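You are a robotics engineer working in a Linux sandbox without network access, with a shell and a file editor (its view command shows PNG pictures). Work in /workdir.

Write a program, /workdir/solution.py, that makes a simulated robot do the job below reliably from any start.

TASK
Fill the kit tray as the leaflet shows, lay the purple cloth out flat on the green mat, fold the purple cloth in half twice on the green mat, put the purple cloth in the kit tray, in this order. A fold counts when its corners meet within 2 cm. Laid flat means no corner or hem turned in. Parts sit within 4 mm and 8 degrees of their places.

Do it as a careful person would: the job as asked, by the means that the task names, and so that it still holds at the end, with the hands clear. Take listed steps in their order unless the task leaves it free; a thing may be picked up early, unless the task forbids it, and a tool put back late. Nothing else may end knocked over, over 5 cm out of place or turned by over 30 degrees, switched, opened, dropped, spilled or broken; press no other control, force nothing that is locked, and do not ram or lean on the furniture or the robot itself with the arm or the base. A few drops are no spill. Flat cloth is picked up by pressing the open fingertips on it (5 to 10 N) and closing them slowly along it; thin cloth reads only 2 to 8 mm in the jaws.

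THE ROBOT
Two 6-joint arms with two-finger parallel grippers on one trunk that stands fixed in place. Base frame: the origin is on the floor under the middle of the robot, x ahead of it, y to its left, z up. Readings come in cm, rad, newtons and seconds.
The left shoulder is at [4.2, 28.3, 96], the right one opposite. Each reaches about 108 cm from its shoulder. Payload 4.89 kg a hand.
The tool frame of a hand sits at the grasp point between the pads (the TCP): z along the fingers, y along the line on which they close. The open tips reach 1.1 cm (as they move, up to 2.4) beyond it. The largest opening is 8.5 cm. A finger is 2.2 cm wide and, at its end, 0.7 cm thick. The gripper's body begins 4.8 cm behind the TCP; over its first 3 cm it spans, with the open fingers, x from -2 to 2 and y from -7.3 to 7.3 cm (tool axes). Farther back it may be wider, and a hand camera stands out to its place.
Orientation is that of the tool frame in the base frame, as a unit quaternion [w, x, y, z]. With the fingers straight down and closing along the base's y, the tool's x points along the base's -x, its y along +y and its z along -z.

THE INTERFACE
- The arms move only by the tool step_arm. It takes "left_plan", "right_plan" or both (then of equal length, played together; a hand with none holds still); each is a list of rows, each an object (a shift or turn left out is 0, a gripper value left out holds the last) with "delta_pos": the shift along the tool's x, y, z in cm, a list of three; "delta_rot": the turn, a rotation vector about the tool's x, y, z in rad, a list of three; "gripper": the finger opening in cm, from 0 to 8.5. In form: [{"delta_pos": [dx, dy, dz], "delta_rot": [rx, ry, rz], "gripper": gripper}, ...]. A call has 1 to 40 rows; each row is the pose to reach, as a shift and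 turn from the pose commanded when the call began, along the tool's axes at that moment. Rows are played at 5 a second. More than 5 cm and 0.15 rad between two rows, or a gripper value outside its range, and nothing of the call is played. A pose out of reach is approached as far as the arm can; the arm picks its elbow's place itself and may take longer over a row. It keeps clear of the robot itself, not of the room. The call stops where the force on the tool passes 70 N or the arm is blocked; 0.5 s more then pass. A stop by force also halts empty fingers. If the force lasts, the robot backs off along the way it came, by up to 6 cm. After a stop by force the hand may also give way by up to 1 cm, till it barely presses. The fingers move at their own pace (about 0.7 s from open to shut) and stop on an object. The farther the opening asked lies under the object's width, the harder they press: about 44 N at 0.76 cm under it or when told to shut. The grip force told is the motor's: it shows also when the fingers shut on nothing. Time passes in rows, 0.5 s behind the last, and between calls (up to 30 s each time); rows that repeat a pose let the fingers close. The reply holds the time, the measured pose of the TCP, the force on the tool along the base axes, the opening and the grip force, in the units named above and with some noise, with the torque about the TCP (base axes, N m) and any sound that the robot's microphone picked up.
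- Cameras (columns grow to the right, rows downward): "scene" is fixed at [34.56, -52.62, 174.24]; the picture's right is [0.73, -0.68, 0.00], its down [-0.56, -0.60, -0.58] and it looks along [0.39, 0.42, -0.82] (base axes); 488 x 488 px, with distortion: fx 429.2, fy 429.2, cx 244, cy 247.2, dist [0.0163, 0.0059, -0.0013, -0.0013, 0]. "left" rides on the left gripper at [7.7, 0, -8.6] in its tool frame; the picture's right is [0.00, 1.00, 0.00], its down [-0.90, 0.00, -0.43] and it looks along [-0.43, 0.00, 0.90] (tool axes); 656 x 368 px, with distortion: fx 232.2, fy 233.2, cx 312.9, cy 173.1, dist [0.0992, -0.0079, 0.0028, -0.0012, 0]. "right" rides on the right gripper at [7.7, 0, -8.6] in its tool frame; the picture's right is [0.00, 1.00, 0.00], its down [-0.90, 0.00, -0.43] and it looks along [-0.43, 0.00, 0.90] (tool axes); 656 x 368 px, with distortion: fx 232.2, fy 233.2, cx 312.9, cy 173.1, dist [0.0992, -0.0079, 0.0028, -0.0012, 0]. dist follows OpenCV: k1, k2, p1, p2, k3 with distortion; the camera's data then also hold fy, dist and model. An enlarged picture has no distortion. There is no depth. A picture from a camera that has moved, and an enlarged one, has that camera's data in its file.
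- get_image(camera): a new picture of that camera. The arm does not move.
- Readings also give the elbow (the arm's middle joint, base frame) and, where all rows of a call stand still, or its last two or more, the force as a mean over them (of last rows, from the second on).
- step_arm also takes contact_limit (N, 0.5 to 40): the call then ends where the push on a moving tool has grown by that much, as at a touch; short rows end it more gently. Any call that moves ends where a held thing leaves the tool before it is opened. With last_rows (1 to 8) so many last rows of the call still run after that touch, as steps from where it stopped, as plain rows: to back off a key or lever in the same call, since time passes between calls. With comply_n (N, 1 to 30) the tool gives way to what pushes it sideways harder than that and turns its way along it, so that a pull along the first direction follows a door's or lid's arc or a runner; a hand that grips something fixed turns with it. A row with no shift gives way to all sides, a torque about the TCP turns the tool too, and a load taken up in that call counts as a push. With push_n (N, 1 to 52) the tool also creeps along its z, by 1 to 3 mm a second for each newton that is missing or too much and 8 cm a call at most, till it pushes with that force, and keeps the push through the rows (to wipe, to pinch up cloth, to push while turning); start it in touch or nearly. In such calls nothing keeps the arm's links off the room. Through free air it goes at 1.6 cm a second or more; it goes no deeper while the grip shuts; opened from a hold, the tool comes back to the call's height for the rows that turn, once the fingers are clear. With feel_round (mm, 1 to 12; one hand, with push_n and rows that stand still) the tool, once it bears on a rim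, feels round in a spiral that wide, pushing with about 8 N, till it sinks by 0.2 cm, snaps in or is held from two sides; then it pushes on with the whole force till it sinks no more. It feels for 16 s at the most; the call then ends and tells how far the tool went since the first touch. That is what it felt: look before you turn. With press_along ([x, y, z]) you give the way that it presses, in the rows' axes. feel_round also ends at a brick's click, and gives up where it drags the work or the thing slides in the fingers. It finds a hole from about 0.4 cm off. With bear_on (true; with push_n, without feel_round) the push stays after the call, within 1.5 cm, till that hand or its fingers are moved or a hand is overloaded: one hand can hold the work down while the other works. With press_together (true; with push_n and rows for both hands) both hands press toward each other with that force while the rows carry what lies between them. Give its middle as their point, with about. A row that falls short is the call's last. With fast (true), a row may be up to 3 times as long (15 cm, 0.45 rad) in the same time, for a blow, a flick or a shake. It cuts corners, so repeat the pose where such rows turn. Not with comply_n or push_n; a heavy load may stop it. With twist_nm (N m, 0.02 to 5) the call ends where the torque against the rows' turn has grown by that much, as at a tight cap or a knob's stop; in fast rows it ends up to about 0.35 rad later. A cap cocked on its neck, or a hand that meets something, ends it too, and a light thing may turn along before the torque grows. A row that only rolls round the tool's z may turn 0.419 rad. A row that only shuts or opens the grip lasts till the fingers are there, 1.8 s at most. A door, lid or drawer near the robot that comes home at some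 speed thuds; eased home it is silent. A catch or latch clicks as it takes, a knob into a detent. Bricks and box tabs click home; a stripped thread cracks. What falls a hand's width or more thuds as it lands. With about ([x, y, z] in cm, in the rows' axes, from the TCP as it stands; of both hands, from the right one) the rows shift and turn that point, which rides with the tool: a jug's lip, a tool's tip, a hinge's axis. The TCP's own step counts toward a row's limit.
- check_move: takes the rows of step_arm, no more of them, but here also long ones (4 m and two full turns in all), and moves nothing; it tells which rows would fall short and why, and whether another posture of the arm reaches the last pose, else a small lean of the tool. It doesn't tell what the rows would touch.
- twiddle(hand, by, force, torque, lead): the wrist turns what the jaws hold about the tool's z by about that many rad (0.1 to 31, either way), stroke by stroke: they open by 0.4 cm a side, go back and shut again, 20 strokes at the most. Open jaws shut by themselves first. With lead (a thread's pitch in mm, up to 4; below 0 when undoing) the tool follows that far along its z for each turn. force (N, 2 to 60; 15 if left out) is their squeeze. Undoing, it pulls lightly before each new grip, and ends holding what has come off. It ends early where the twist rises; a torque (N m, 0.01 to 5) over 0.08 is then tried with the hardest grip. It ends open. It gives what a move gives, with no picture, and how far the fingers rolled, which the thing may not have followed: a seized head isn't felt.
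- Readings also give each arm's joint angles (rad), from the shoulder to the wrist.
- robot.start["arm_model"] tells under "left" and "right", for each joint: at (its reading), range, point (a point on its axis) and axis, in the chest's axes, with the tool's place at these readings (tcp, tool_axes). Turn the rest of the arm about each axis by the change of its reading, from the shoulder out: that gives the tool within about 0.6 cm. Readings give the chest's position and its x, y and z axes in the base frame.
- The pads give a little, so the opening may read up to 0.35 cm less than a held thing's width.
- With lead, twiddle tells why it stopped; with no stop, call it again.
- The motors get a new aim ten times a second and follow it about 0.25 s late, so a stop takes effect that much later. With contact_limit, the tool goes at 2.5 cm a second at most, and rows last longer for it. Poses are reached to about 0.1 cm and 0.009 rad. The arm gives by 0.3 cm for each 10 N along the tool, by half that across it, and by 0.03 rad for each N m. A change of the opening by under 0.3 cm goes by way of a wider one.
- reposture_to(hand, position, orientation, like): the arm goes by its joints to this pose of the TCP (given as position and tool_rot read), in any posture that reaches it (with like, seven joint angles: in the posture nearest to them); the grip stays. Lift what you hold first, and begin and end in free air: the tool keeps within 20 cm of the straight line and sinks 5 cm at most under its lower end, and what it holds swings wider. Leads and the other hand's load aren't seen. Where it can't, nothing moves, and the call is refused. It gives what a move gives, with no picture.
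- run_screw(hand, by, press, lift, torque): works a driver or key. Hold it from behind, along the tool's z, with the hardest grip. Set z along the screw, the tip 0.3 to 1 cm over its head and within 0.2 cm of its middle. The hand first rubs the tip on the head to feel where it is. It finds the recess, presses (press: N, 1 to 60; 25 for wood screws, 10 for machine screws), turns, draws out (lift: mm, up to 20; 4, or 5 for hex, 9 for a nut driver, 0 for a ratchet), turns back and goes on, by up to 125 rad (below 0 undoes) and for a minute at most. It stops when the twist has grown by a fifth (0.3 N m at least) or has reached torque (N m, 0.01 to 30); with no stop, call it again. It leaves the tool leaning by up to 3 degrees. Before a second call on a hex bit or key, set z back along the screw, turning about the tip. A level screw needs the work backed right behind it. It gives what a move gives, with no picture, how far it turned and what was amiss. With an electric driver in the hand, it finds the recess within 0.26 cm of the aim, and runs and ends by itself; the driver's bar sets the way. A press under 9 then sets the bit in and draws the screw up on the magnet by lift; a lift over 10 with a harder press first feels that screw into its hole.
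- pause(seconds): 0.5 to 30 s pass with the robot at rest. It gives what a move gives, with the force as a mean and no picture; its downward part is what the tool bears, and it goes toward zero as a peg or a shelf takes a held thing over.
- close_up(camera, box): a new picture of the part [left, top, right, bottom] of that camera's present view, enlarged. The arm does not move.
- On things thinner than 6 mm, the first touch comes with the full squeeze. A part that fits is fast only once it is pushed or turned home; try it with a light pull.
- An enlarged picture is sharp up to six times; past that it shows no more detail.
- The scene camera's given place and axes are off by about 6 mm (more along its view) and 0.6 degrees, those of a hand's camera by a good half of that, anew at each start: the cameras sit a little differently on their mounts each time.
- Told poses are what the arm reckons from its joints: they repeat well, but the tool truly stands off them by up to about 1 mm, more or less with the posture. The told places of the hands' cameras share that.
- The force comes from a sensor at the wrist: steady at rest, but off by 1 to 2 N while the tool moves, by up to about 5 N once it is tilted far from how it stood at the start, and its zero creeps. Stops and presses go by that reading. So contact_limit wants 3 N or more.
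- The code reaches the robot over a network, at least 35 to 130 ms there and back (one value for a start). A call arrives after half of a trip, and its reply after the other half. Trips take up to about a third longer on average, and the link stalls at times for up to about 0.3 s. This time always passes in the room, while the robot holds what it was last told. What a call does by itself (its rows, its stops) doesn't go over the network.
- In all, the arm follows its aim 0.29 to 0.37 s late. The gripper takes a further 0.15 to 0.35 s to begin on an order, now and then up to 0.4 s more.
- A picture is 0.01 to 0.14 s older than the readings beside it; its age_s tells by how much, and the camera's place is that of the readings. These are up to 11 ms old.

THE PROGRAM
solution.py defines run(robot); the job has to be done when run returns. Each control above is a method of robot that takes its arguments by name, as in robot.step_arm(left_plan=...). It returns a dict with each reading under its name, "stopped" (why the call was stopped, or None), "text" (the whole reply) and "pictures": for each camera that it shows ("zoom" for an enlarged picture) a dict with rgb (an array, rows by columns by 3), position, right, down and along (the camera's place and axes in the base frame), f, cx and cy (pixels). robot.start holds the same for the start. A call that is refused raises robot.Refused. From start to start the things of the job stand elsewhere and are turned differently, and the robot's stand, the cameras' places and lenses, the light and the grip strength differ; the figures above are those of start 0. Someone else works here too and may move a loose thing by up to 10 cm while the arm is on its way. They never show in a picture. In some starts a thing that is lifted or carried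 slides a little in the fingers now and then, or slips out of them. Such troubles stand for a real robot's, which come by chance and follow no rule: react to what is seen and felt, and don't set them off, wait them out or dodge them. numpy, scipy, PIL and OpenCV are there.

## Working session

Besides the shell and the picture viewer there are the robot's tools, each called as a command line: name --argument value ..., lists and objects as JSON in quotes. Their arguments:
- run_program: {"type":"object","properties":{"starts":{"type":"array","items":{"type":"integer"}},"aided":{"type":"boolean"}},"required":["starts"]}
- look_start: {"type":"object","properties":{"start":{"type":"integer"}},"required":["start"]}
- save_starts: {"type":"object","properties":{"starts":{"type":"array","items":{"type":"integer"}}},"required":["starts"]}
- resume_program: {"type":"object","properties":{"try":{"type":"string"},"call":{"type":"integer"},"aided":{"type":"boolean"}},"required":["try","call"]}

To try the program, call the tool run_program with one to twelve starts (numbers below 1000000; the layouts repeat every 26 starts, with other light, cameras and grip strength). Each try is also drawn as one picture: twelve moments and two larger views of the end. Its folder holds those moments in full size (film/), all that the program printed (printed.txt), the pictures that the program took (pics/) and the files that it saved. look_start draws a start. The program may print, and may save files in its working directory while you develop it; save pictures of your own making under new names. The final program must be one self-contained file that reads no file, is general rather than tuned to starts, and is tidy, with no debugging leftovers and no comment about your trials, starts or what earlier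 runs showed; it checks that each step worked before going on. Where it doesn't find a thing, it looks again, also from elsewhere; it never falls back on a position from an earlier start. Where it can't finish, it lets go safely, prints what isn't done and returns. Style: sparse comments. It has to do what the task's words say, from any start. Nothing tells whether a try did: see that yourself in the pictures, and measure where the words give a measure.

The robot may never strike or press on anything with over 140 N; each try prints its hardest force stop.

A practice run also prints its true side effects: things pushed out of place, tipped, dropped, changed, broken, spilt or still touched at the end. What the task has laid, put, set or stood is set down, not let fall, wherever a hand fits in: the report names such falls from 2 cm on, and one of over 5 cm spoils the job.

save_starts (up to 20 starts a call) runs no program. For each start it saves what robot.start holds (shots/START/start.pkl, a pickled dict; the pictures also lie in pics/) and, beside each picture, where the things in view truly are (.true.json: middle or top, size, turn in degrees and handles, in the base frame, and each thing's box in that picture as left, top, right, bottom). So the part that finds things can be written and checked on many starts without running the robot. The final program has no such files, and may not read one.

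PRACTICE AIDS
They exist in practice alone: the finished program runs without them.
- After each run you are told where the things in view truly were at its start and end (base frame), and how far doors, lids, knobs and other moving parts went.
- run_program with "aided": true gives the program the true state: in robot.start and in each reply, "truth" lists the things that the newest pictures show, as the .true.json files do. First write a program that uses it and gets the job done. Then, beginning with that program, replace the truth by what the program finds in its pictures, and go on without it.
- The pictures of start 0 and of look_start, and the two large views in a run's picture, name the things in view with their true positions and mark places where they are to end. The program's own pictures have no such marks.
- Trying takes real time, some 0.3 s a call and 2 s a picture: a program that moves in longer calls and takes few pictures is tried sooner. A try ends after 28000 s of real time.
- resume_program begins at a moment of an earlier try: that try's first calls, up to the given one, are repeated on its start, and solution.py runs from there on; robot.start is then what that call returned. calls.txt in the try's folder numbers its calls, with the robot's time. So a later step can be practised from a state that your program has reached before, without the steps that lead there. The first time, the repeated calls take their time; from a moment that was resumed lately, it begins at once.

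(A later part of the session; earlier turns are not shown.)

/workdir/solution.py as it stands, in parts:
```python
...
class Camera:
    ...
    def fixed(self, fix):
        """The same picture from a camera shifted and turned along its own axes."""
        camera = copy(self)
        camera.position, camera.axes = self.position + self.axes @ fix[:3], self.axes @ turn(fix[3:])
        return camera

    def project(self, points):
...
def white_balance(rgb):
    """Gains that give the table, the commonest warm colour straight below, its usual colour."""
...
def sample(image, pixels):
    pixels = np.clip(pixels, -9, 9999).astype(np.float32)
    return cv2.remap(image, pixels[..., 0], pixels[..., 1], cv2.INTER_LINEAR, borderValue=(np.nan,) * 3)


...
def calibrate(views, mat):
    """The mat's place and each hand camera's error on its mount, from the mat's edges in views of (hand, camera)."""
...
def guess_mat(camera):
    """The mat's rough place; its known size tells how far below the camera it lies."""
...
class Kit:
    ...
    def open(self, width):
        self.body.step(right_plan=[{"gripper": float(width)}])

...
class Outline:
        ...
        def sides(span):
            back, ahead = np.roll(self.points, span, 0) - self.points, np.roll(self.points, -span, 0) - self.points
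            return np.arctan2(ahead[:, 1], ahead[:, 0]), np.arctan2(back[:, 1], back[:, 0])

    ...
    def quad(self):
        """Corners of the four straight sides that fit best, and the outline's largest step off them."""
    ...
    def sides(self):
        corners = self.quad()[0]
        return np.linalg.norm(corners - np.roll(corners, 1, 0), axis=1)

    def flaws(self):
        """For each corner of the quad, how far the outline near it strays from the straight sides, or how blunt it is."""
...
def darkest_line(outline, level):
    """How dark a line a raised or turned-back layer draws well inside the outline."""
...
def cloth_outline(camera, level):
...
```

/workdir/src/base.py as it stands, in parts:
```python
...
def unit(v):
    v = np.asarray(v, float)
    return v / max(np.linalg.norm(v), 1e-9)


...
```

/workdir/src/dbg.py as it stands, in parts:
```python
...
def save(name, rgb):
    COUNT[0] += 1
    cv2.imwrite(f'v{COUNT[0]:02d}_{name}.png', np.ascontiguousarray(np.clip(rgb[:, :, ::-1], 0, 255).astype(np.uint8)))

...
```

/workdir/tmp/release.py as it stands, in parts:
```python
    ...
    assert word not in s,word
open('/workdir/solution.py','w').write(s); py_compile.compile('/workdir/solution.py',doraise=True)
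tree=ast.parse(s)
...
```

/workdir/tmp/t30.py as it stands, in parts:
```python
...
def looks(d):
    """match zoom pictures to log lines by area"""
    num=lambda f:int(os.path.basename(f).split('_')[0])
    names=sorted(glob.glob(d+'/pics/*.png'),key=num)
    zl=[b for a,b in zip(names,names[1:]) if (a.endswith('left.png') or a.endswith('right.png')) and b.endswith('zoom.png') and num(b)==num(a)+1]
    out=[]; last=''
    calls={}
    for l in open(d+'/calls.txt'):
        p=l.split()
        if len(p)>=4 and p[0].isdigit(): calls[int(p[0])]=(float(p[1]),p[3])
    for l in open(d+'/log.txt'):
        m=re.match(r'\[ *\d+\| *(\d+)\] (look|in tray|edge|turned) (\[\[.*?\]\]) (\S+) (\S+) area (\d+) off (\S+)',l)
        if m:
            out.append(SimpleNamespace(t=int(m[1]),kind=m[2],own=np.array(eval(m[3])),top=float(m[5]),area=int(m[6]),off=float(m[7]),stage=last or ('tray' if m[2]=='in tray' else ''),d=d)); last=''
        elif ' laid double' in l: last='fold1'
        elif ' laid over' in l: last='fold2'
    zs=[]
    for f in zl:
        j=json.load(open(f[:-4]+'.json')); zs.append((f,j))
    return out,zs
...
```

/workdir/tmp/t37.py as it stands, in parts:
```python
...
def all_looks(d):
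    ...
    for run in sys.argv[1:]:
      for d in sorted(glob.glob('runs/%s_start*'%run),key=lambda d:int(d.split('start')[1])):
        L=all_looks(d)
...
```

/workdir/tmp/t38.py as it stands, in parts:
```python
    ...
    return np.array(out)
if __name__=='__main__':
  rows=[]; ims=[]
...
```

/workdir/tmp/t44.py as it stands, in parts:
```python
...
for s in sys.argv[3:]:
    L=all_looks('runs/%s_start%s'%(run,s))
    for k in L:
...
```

```bash
cd /workdir && cat > tmp/u1.py <<'EOF'
import sys,glob,os,json,pickle,importlib.util,re
import numpy as np,cv2
from PIL import Image
from types import SimpleNamespace as NS
spec=importlib.util.spec_from_file_location('S','/workdir/solution.py'); S=importlib.util.module_from_spec(spec); sys.modules['S']=S; spec.loader.exec_module(S)
def pic(f):
    d=json.load(open(f[:-4]+'.json')); d['rgb']=np.array(Image.open(f).convert('RGB')); return d
def num(f): return int(os.path.basename(f).split('_')[0])
def calib(d):
    if os.path.exists(d+'/cal.pkl'): return pickle.load(open(d+'/cal.pkl','rb'))
    fs=sorted([f for f in glob.glob(d+'/pics/*.png') if num(f)>0 and ('left' in f or 'right' in f)],key=num)[:14]
    gains={};views=[]
    for f in fs:
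        h='left' if 'left' in f else 'right'
        if h not in gains: gains[h]=S.white_balance(S.Camera(pic(f)).rgb)
        views.append((h,S.Camera(pic(f),gains[h])))
    mat=S.guess_mat(views[0][1]) or S.guess_mat(views[1][1])
    mat,fixes=S.calibrate(views,mat)
    pickle.dump((gains,fixes,mat.foot),open(d+'/cal.pkl','wb')); return gains,fixes,mat.foot
def looks(d):
    gains,fixes,foot=calib(d); level=foot[2]+0.2; out=[]
    for f in sorted(glob.glob(d+'/pics/*_zoom.png'),key=num):
        prev=[h for h in ('left','right') if os.path.exists(d+'/pics/%03d_%s.png'%(num(f)-1,h))]
        if not prev: continue
        c=S.Camera(pic(f),gains[prev[0]]).fixed(fixes[prev[0]]); o=S.cloth_outline(c,level+0.1)
        if o is None or o.area<100: continue
        out.append(NS(d=d,n=num(f),cam=c,o=o,level=level,hand=prev[0],f=f))
    return out
def ortho(cam,centre,half,step,z):
    n=int(2*half/step); u=np.arange(n)*step
    P=np.stack([np.repeat((centre[0]+half-u)[:,None],n,1),np.repeat((centre[1]+half-u)[None],n,0),np.full((n,n),z)],-1)
    return np.clip(np.nan_to_num(S.sample(cam.rgb,cam.project(P))),0,255).astype(np.uint8)
def metrics(k):
    o=k.o
    if o.area>700: return 'flat',[(1-o.area/S.SIDE**2)/0.045,np.abs(o.sides()-S.SIDE).max()/1.15,o.flaws().max()/0.68]
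    times=1 if o.area>330 else 2
    level=k.level+0.25*times+(S.FLOOR if k.hand=='right' else 0); o=S.cloth_outline(k.cam,level)
    ex=np.sort(o.sides())-S.SIDE/np.array([2,2,times,times])
    try: dl=S.darkest_line(o,level)
    except Exception: dl=9
    return 'f%d'%times,[o.quad()[1]/(0.38+0.26*times),-ex.min()/1.1,ex.max()/0.85,dl/(0.09+0.06*times)]
def view(k,half=None,size=300):
    half=half or (19 if k.o.area>330 or np.ptp(k.o.points,axis=0).max()>20 else 11)
    im=ortho(k.cam,k.o.centre,half,2*half/size,k.level+0.3); im=(255*(im/255.)**0.75).astype(np.uint8)
    im=cv2.resize(im,(size,size))
    kind,m=metrics(k)
    cv2.putText(im,f"{k.d.split('start')[1]} #{k.n} a{k.o.area:.0f}",(3,14),0,0.5,(255,255,0),1)
    cv2.putText(im,kind+' '+' '.join('%.2f'%v for v in m),(3,size-5),0,0.45,(255,255,255),1)
    return im
def grid(ims,cols,path):
    while len(ims)%cols: ims.append(np.zeros_like(ims[0]))
    Image.fromarray(np.vstack([np.hstack(ims[i:i+cols]) for i in range(0,len(ims),cols)])).save(path)
if __name__=='__main__':
    run=sys.argv[1]
    for s in sys.argv[2:]:
        L=looks('runs/%s_start%s'%(run,s))
        print(s,len(L),' '.join('%s%d%s'%('' if k.hand=='left' else 'T',k.o.area,('(%.2f)'%max(metrics(k)[1])) if max(metrics(k)[1])<2 else '') for k in L))
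EOF
time python3 tmp/u1.py 064 103 104 105 106 107 108 109 110 112 113 114
```

```text
103 12 291 274 708 559 869(0.65) 449(0.53) 439(0.66) 422(1.10) 225(0.55) 217(0.69) T233(0.55) T235(0.59)
104 17 216 285 441 399 287 680 682 635 873(0.89) 862(0.76) 447(0.59) 434(0.34) 430(0.62) 220(0.40) 214(0.59) T227(0.37) T227(0.38)
105 16 203 395 306 640 577 552 861(1.10) 750 861(0.94) 446(0.68) 437(0.37) 419(1.15) 224(0.79) 212(0.78) T232(0.77) T234(0.93)
106 27 252 209 172 211 362 506 304 514 480 460 340 356 475 735 659 736 576 841(1.54) 760 853(0.82) 442(0.47) 436(0.70) 424(1.19) 222(0.26) 211(0.72) T232(0.56) T233(0.61)
107 29 201 318 214 383 278 315 376 368 534 677 519 807 756 859(1.41) 768 674 862(1.43) 720 607 870(1.51) 562 853(1.00) 443(0.65) 434(0.66) 424(1.23) 222(0.27) 214(0.58) T233(0.68) T236(0.75)
108 17 277 426 742 657 765 674 775 810 718 866(0.48) 442(0.41) 433(0.58) 419(0.83) 221(0.33) 210(0.75) T234(0.67) T237(0.69)
109 13 196 284 414 511 568 852(0.98) 444(0.46) 434(0.49) 419(1.14) 221(0.24) 213(0.66) T229(0.32) T232(0.43)
110 83 299 414 255 320 218 224 195 245 551 528 827 738 844(1.79) 683 510 753 744 859(1.52) 788 750 855(1.42) 545 844(1.37) 749 850(1.19) 340 565 601 656 769 691 851 533 835(1.77) 748 860(1.69) 658 738 713 812(1.88) 545 810(1.90) 740 846(1.56) 285 391 425 341 589 604 835(1.07) 434 442 590 613 545 668 667 572 780 714 811 748 852(1.34) 675 751 658 853(1.52) 550 845(1.45) 754 847(1.43) 542 821(1.87) 744 852(0.96) 440(0.66) 426(0.42) 418(0.91) 225(0.92) 212(1.29) T233(0.48) T235(0.60)
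112 14 225 367 453 718 664 861(0.57) 860(0.47) 447(0.45) 434(0.59) 412(1.69) 218(0.26) 211(0.74) T231(0.38) T233(0.43)
113 55 210 320 480 434 709 645 760 410 794 721 848(1.54) 719 612 856(1.16) 382 335 394 352 796 716 846(1.28) 728 664 858(1.33) 487 740 689 778 700 745 722 846 274 316 190 601 622 523 798 738 850(1.25) 769 664 863(1.50) 548 846(1.51) 751 854(1.00) 445(0.86) 426(0.59) 409(1.56) 225(0.90) 215(0.86) T232(0.47) T234(0.54)
114 22 258 244 561 636 752 692 867(1.38) 699 681 779 706 629 810 758 870(0.53) 441(0.39) 433(0.38) 424(1.02) 219(0.69) 214(0.72) T228(0.52) T228(0.52)
real	0m33.496s
user	0m32.113s
sys	0m1.763s
```

```bash
cd /workdir && cat > tmp/u2.py <<'EOF'
import sys; sys.path.insert(0,'/workdir/tmp')
from u1 import *
run=sys.argv[1]; ims=[]
for s in sys.argv[2:]:
    L=looks('runs/%s_start%s'%(run,s))
    last=max(i for i,k in enumerate(L) if k.o.area>800)
    T=L[last:]
    pick=[T[0],T[1]]+[k for k in T if k.o.area<300 and k.hand=='left'][:2]+[T[-1]]
    ims+=[view(k,size=330) for k in pick]
grid(ims,5,'/workdir/tmp/m.png')
EOF
python3 tmp/u2.py 064 105 110 113 114
```

```text
(no output)
```

View /workdir/tmp/m.png

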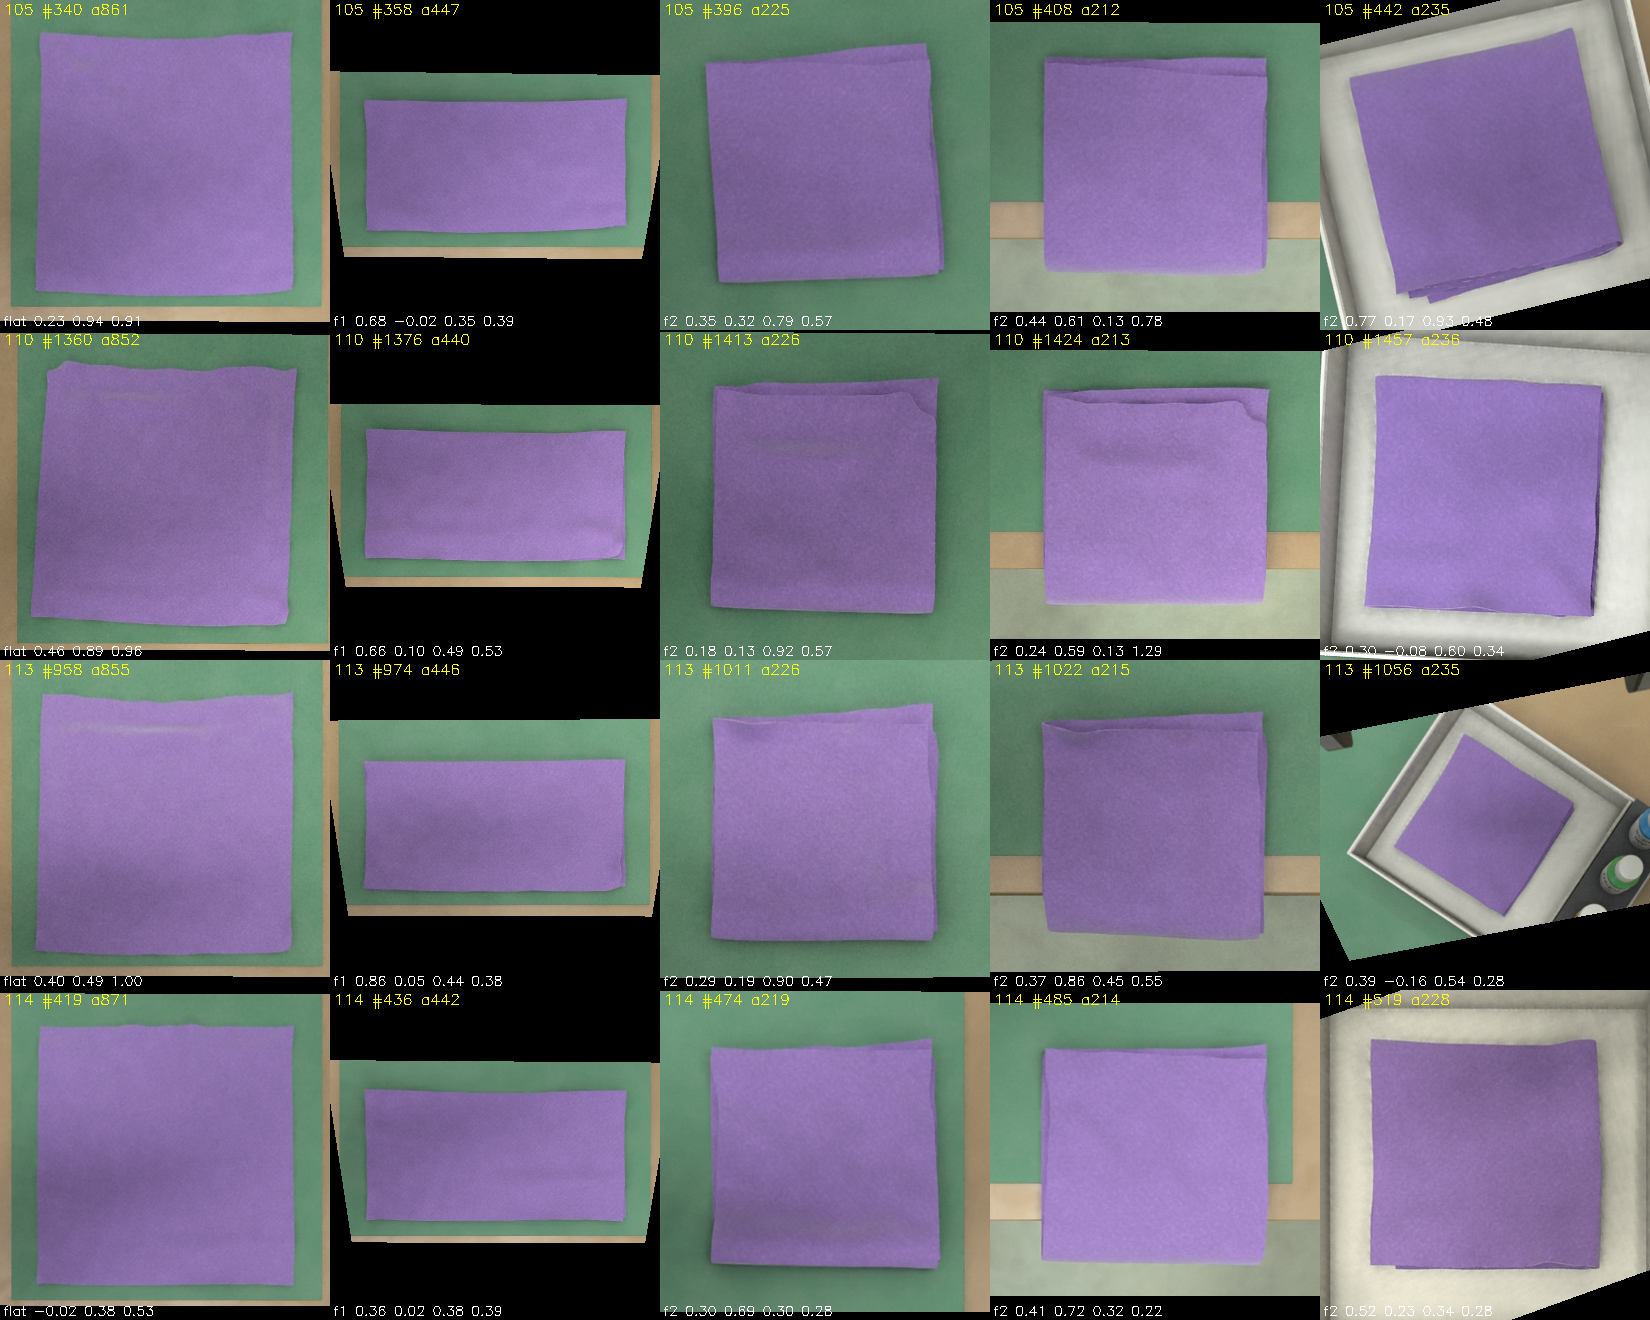

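```bash
cd /workdir && cat > tmp/u3.py <<'EOF'
import sys; sys.path.insert(0,'/workdir/tmp')
from u1 import *
run=sys.argv[1]; ims=[]
for s in sys.argv[3:]:
    L=looks('runs/%s_start%s'%(run,s))
    ims+=[view(k,half=17.5,size=300) for k in L if k.o.area>float(sys.argv[2])]
grid(ims[:30],6,'/workdir/tmp/m.png')
EOF
python3 tmp/u3.py 064 830 110 113 107
```

```text
(no output)
```

View /workdir/tmp/m.png

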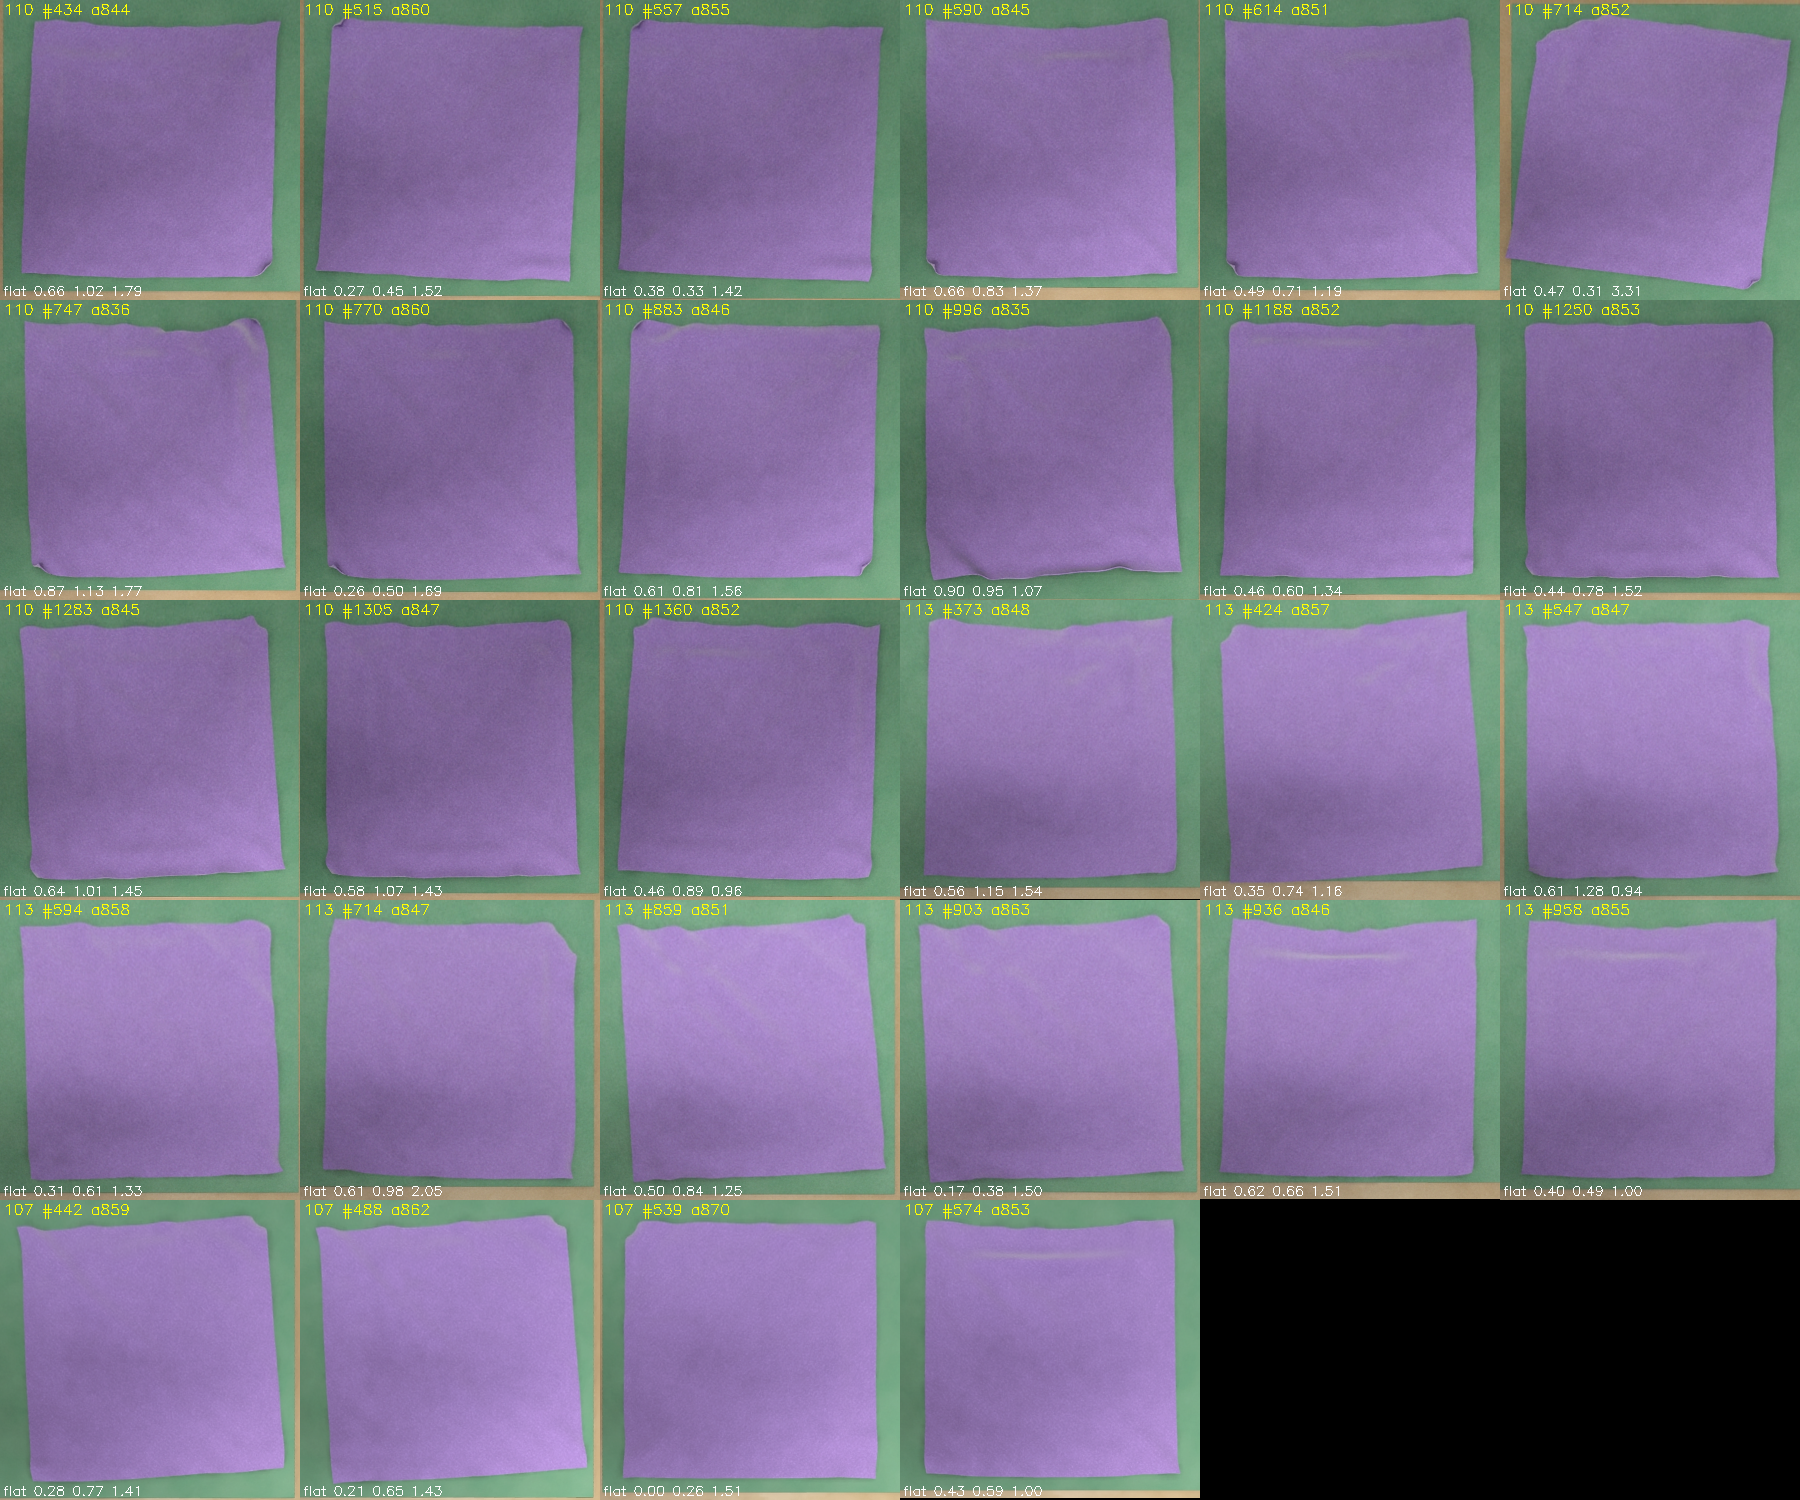

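```bash
cd /workdir && cat > tmp/u4.py <<'EOF'
import sys; sys.path.insert(0,'/workdir/tmp')
from t37 import *
for run in sys.argv[1:]:
  for d in sorted(glob.glob('runs/%s_start*'%run),key=lambda d:int(d.split('start')[1])):
    try: L=all_looks(d)
    except Exception as e: print(d,e); continue
    for k in L:
        if k.area>815 and k.o.quad()[1]<3:
            q=k.o.quad()[0]; f=k.o.flaws(); s=''
            for c in k.own:
                j=np.argmin(np.linalg.norm(q-c[:2],axis=1)); inw=unit(q.mean(0)-q[j]); e=c[:2]-q[j]
                s+=' | %s%s in %4.1f side %4.1f z %4.1f fl %.2f'%('F' if q[j][0]>q[:,0].mean() else 'N','L' if q[j][1]>q[:,1].mean() else 'R',e@inw,e@[-inw[1],inw[0]],c[2]-74.3,f[j])
            print(d[5:].replace('_start',' '),'t%4d'%k.t,'%-4s'%k.act,s)
EOF
python3 tmp/u4.py 062
```

```text
062 78 t 901 -W    | FL in  0.1 side  0.0 z  0.1 fl 0.37 | FR in -0.1 side  0.0 z  0.0 fl 0.28 | NR in  0.6 side -1.9 z  2.2 fl 1.26 | NL in  0.4 side -0.3 z  0.0 fl 0.42
062 78 t1000 -W    | NL in  0.1 side  0.1 z  0.2 fl 0.25 | FL in  0.2 side -0.2 z  0.0 fl 0.31 | FR in  0.4 side -1.2 z  0.3 fl 1.33 | NR in  0.4 side  0.1 z  0.0 fl 0.39
062 78 t1151 -W    | NR in  0.0 side -0.0 z  0.3 fl 0.23 | NL in  0.4 side  0.1 z  0.0 fl 0.39 | FL in  0.3 side -1.0 z  1.9 fl 0.53 | FR in  5.5 side -1.5 z  0.0 fl 2.37
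062 79 t 472 FOLD  | NL in  0.1 side -0.0 z  0.3 fl 0.20 | NR in  0.1 side -0.2 z  0.8 fl 0.30 | FR in -0.0 side  0.1 z  0.0 fl 0.33 | FL in  0.3 side  0.3 z  0.0 fl 0.25
062 80 t 545 NEAR  | NL in  0.3 side  0.2 z  0.2 fl 0.41 | NR in  0.3 side -0.3 z  1.0 fl 0.47 | FR in -0.3 side  0.2 z  0.4 fl 0.24 | FL in  2.4 side -0.3 z  0.0 fl 0.94
062 80 t 580 FOLD  | NL in  0.3 side  0.1 z  0.1 fl 0.38 | NR in  0.3 side -0.3 z  1.0 fl 0.39 | FR in -0.3 side  0.1 z  0.4 fl 0.38 | FL in  0.3 side  0.2 z  0.0 fl 0.63
062 80 t1166 -W    | NL in  0.3 side  0.0 z  0.5 fl 0.37 | NR in  0.2 side -0.1 z  0.6 fl 0.37 | FR in -0.1 side -0.4 z  0.4 fl 0.59 | FL in  3.2 side -0.5 z  0.0 fl 1.38
062 80 t1256 FOLD  | NL in -0.2 side -0.0 z  0.5 fl 0.24 | NR in  0.1 side -0.1 z  0.4 fl 0.24 | FR in -0.1 side -0.0 z  0.2 fl 0.22 | FL in  0.3 side -0.2 z  0.0 fl 0.44
062 81 t 748 -W    | FR in  0.1 side  0.0 z  0.3 fl 0.22 | NR in -0.2 side -0.2 z  0.0 fl 0.18 | NL in  0.5 side -0.7 z  0.1 fl 0.51 | FL in  0.1 side -0.2 z  0.0 fl 0.45
062 81 t 816 +W    | FR in  0.3 side  0.0 z  0.6 fl 0.22 | NR in -0.1 side -0.0 z  0.0 fl 0.31 | NL in  0.2 side -0.8 z  0.0 fl 0.46 | FL in  0.2 side -0.3 z  0.1 fl 0.57
062 81 t 922       | FR in  0.1 side -0.0 z  0.5 fl 0.34 | NR in -0.0 side -0.1 z  0.0 fl 0.38 | NL in  0.5 side -1.1 z  0.0 fl 0.23 | FL in -0.4 side -0.8 z  0.0 fl 0.75
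062 81 t1135 +W    | FL in -0.1 side -0.3 z  0.0 fl 0.36 | NL in -0.0 side -0.1 z  0.0 fl 0.33 | NR in -0.2 side -0.0 z  0.1 fl 0.23 | FR in  0.5 side  0.2 z  0.0 fl 0.66
062 81 t1214 FOLD  | FR in -0.0 side -0.1 z  0.0 fl 0.57 | FL in -0.2 side  0.2 z  0.0 fl 0.60 | NL in -0.3 side -0.1 z  0.1 fl 0.28 | NR in  0.2 side  0.1 z  0.0 fl 0.37
062 82 t 535 FOLD  | NR in  0.1 side -0.5 z  0.0 fl 0.47 | FR in  0.2 side -0.1 z  0.9 fl 0.42 | FL in -0.6 side  0.1 z  0.5 fl 0.42 | NL in  0.2 side  0.3 z  0.0 fl 0.34
062 83 t 944 FOLD  | NR in  0.7 side -0.0 z  1.1 fl 0.55 | NL in  0.7 side -0.5 z  0.0 fl 0.58 | FL in  0.3 side  0.2 z  1.3 fl 0.41 | FR in  0.4 side  0.4 z  0.0 fl 0.56
062 83 t1252 +W    | FL in -0.3 side  0.5 z  0.0 fl 1.10 | NL in  2.2 side  0.3 z  1.5 fl 1.02 | NR in  0.1 side  0.0 z  0.0 fl 0.26 | FR in  1.3 side  0.3 z  1.6 fl 0.52
062 84 t 483 FOLD  | FL in -0.6 side -0.2 z  0.5 fl 0.42 | FR in -0.2 side -0.7 z  0.0 fl 0.43 | NR in  0.1 side -0.1 z  0.0 fl 0.18 | NL in  0.2 side  0.4 z  0.0 fl 0.46
062 85 t 446 FOLD  | NL in -0.2 side -0.1 z  0.0 fl 0.34 | NR in  0.2 side  0.2 z  1.0 fl 0.27 | FR in  0.1 side  0.2 z  0.0 fl 0.43 | FL in  0.1 side -0.1 z  0.0 fl 0.18
062 86 t 456 s     | NL in -0.1 side -0.1 z -0.2 fl 0.63 | NR in -0.1 side -0.2 z -0.2 fl 0.26 | FR in  0.4 side  1.0 z  0.0 fl 0.73 | FL in  0.7 side -0.5 z  0.2 fl 0.64
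062 86 t 473 FOLD  | NL in -0.0 side -0.2 z  0.0 fl 0.37 | NR in  0.1 side  0.1 z  0.0 fl 0.24 | FR in  0.2 side  0.6 z  0.0 fl 0.40 | FL in  0.5 side -0.4 z  0.4 fl 0.19
062 90 t 523 -W    | NR in  0.2 side  0.3 z  0.6 fl 0.40 | FR in  2.3 side  0.1 z  2.1 fl 1.18 | FL in  0.3 side  0.0 z  0.0 fl 0.52 | NL in  0.1 side  0.1 z  0.0 fl 0.25
062 90 t 615 +W    | FR in  0.3 side  0.4 z  0.3 fl 0.37 | FL in  2.4 side  0.0 z  2.0 fl 0.88 | NL in  0.3 side -0.0 z  0.6 fl 0.33 | NR in -0.1 side -0.1 z  0.0 fl 0.30
062 90 t 674 NEAR  | FL in  0.3 side  0.2 z  1.2 fl 0.62 | NL in  2.3 side -0.1 z  2.0 fl 1.37 | NR in  0.1 side -0.1 z  0.4 fl 0.29 | FR in -0.1 side -0.1 z  0.0 fl 0.49
062 90 t 709 +W    | FL in  0.1 side  0.4 z  1.3 fl 0.77 | NL in  2.2 side -0.0 z  2.0 fl 1.28 | NR in  0.3 side -0.0 z  0.5 fl 0.26 | FR in -0.1 side -0.1 z  0.0 fl 0.45
062 90 t 767 NEAR  | NL in  0.5 side  0.1 z  1.2 fl 0.35 | NR in  2.4 side  0.1 z  2.0 fl 1.42 | FR in  0.2 side -0.1 z  0.3 fl 0.26 | FL in  0.0 side -0.0 z  0.0 fl 0.35
062 90 t 802 -W    | NL in  0.5 side  0.1 z  1.2 fl 0.34 | NR in  2.3 side  0.1 z  2.0 fl 1.40 | FR in  0.1 side -0.1 z  0.3 fl 0.27 | FL in -0.1 side -0.0 z  0.0 fl 0.34
062 90 t 846 NEAR  | NR in -0.2 side  0.1 z  0.6 fl 0.11 | FR in  2.8 side  0.6 z  2.0 fl 1.11 | FL in  2.8 side -1.3 z  0.0 fl 1.01 | NL in -0.2 side -0.1 z -0.1 fl 0.34
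062 90 t 880       | NR in -0.1 side  0.1 z  0.6 fl 0.09 | FR in  2.4 side  0.2 z  2.0 fl 0.93 | FL in  0.2 side -0.1 z  0.1 fl 0.19 | NL in -0.1 side -0.0 z  0.0 fl 0.26
062 90 t1062 +W    | FR in  0.1 side  0.1 z  0.4 fl 0.62 | NR in -0.2 side  0.3 z  0.0 fl 0.20 | NL in  0.2 side  0.1 z  0.0 fl 0.48 | FL in  0.4 side -0.3 z  1.2 fl 0.44
062 90 t1125 FOLD  | FL in  0.1 side  0.5 z  0.1 fl 0.52 | FR in -0.3 side  0.2 z  0.0 fl 0.48 | NR in  0.0 side  0.2 z  0.0 fl 0.48 | NL in  0.4 side  0.0 z  0.9 fl 0.48
062 102 t 561 s     | NR in  0.3 side  0.2 z  0.2 fl 0.37 | NL in  0.2 side  0.2 z  0.2 fl 0.40 | FL in  0.3 side  0.2 z  1.3 fl 0.44 | FR in -0.3 side -0.1 z  0.3 fl 0.54
062 102 t 579 FOLD  | NR in  0.3 side  0.2 z  0.2 fl 0.35 | NL in  0.3 side  0.2 z  0.3 fl 0.43 | FL in  0.2 side  0.3 z  1.2 fl 0.52 | FR in -0.3 side -0.1 z  0.2 fl 0.45
```

```bash
cd /workdir && cat src/t_resume.py; grep -n "IRON" -r src/old | head -5; ls src/old; grep -v '#DBG' src/base.py | sed -n 190,300p
```

```text
LIMIT = 250
def restore(robot):
    import pickle, glob
    prepare(robot)
    b = Body(robot)
    now = b.state['time_s']
    d, folds = min(((abs(float(l.split()[1]) - now), d, f) for d, n, f in POINTS for l in open(f'/workdir/runs/{d}/calls.txt') if l.split()[0] == str(n)))[1:]
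    log('resumed', d, now)
    b.gains, b.fixes, foot, axes, edge, places, home = pickle.load(open(f'/workdir/runs/{d}/state.pkl', 'rb'))
    pickle.dump((b.gains, b.fixes, foot, axes, edge, places, home), open('state.pkl', 'wb'))
    import shutil, os
    if os.path.exists(f'/workdir/runs/{d}/survey.pkl'):
        shutil.copy(f'/workdir/runs/{d}/survey.pkl', 'survey.pkl')
    kit = Kit(b, Place(foot, axes), edge)
    kit.places = {n: Place(*p) for n, p in places.items()}
    kit.home, kit.packed = Place(*home), ['block', *PARTS]
    w = Folder(kit)
    w.where = w.mat
    return w, folds

def run(robot):
    w, folds = restore(robot)
    try:
        w.finish(folds)
        print('done')
    except Stuck as e:
        print('stuck', e)
POINTS = eval(open('/workdir/tmp/points.txt').read())
src/old/cloth_act_060.py:432:            log('   op IRON')  #DBG
src/old/cloth_act_061.py:437:            log('   op IRON')  #DBG
cloth_act_041.py
cloth_act_060.py
cloth_act_061.py
cloth_act_v1.py
cloth_act_v2.py
cloth_act_v3.py
cloth_act_v4.py
cloth_see_061.py
exp1.py
exp2.py
exp3.py
exp4.py
exp4b.py
exp4lib.py
exp5.py
exp6.py
exp7.py
expc.py
expc_lib.py
fold_041.py
fold_060.py
fold_061.py
fold_ridge.py
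fold_v1.py
fold_v2.py
fold_v3.py
kit_062.py
release_064.py
    return (np.linalg.norm(first[:, None, :3] - second[:, :3], axis=-1) - first[:, None, 3] - second[:, 3]).min()


class Body:
    def __init__(self, robot):
        self.robot = robot
        self.state = dict(robot.start)
        chest = np.array(self.state["chest position"])
        self.reach = {hand: Reach(robot.start["arm_model"][hand], chest) for hand in HANDS}
        self.last = None
        self.gains, self.fixes, self.mounts = {hand: np.ones(3) for hand in HANDS}, {hand: np.zeros(6) for hand in HANDS}, {}

    def p(self, hand):
        return np.array(self.state[hand + "_position"], float)

    def r(self, hand):
        w, x, y, z = self.state[hand + "_tool_rot"]
        return Rotation.from_quat([x, y, z, w]).as_matrix()

    def force(self, hand):
        return np.array(self.state[hand + "_contact_force"], float)

    def opening(self, hand):
        return self.state[hand + "_opening"]

    def step(self, **arguments):
        reply = self.robot.step_arm(**arguments)
        self.state.update(reply)
        self.last = reply
        self.state["stopped"] = reply["stopped"] or next((line for line in reply["text"].splitlines() if "out of reach" in line), None)
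        return self.state["stopped"]

    def even(self, paths):
        """The same paths with rows put in wherever a step is too long."""
        before = {hand: (self.p(hand), self.r(hand)) for hand in paths}
        evened = {hand: [] for hand in paths}
        for i in range(max(len(rows) for rows in paths.values())):
            ends = {hand: rows[min(i, len(rows) - 1)] for hand, rows in paths.items()}
            steps = {hand: (ends[hand][0] - before[hand][0], turn_vector(ends[hand][1] @ before[hand][1].T)) for hand in paths}
            count = 1 + int(max(max(np.linalg.norm(shift) / 4.9, np.linalg.norm(twist) / 0.145) for shift, twist in steps.values()))
            for hand, (shift, twist) in steps.items():
                evened[hand] += [(before[hand][0] + shift * k / count, turn(twist * k / count) @ before[hand][1], ends[hand][2]) for k in range(1, count + 1)]
                before[hand] = ends[hand][:2]
        return evened

    def play(self, paths, **options):
        """paths: per hand, rows of (position, rotation, opening or None) in the base frame."""
        paths = self.even(paths)
        count = max(len(rows) for rows in paths.values())
        for first in range(0, count, 40):
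            plans = {}
            for hand, rows in paths.items():
                p, r = self.p(hand), self.r(hand)
                plan = []
                for i in range(first, min(first + 40, count)):
                    position, rot, grip = rows[min(i, len(rows) - 1)]
                    row = {"delta_pos": (r.T @ (position - p)).tolist(), "delta_rot": turn_vector(r.T @ rot).tolist()}
                    if grip is not None:
                        row["gripper"] = float(grip)
                    plan.append(row)
                plans[hand + "_plan"] = plan
            stopped = self.step(**plans, **options)
            if stopped:
                return stopped
        return None

    def move(self, goals, speed=20.0, **options):
        """goals: per hand, a list of (position, rotation, opening); None keeps a value."""
        paths = {hand: [] for hand in goals}
        now = {hand: (self.p(hand), self.r(hand)) for hand in goals}
        for leg in range(max(len(g) for g in goals.values())):
            ends, count = {}, 1
            for hand, legs in goals.items():
                position, rot, grip = legs[min(leg, len(legs) - 1)]
                position = now[hand][0] if position is None else np.asarray(position, float)
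                rot = now[hand][1] if rot is None else rot
                size, between = blend(now[hand][1], rot)
                ends[hand] = position, rot, grip, between
                count = max(count, int(np.ceil(np.linalg.norm(position - now[hand][0]) * 5 / speed)), int(np.ceil(size / 0.12)))
            for hand, (position, rot, grip, between) in ends.items():
                p = now[hand][0]
                for i in range(1, count + 1):
                    paths[hand].append((*self.reach[hand].nearest(p + (position - p) * i / count, between(i / count)), grip))
                now[hand] = position, rot
        return self.play(paths, **options)

    def go(self, hand, position=None, rot=None, grip=None, **options):
        return self.move({hand: [(position, rot, grip)]}, **options)

    def picture(self, hand):
        self.last = self.robot.get_image(camera=hand)
        camera = Camera(self.last["pictures"][hand], self.gains[hand])
        self.mounts[hand] = camera, self.p(hand), self.r(hand)
        return camera.fixed(self.fixes[hand])

    def close_up(self, hand, points, margin=10):
        """An enlarged picture of the part of the view that holds the points."""
        camera, position, rot = self.mounts[hand]
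        pixels = camera.project(position + (np.asarray(points) - self.p(hand)) @ self.r(hand) @ rot.T)
        size = np.array(camera.rgb.shape[1::-1])
        low = np.clip(pixels.min(0) - margin, 0, size - 40)
        box = [*low, *np.clip(pixels.max(0) + margin, low + 40, size)]
        self.last = self.robot.close_up(camera=hand, box=[int(v) for v in box])
        return Camera(self.last["pictures"]["zoom"], self.gains[hand]).fixed(self.fixes[hand])
```

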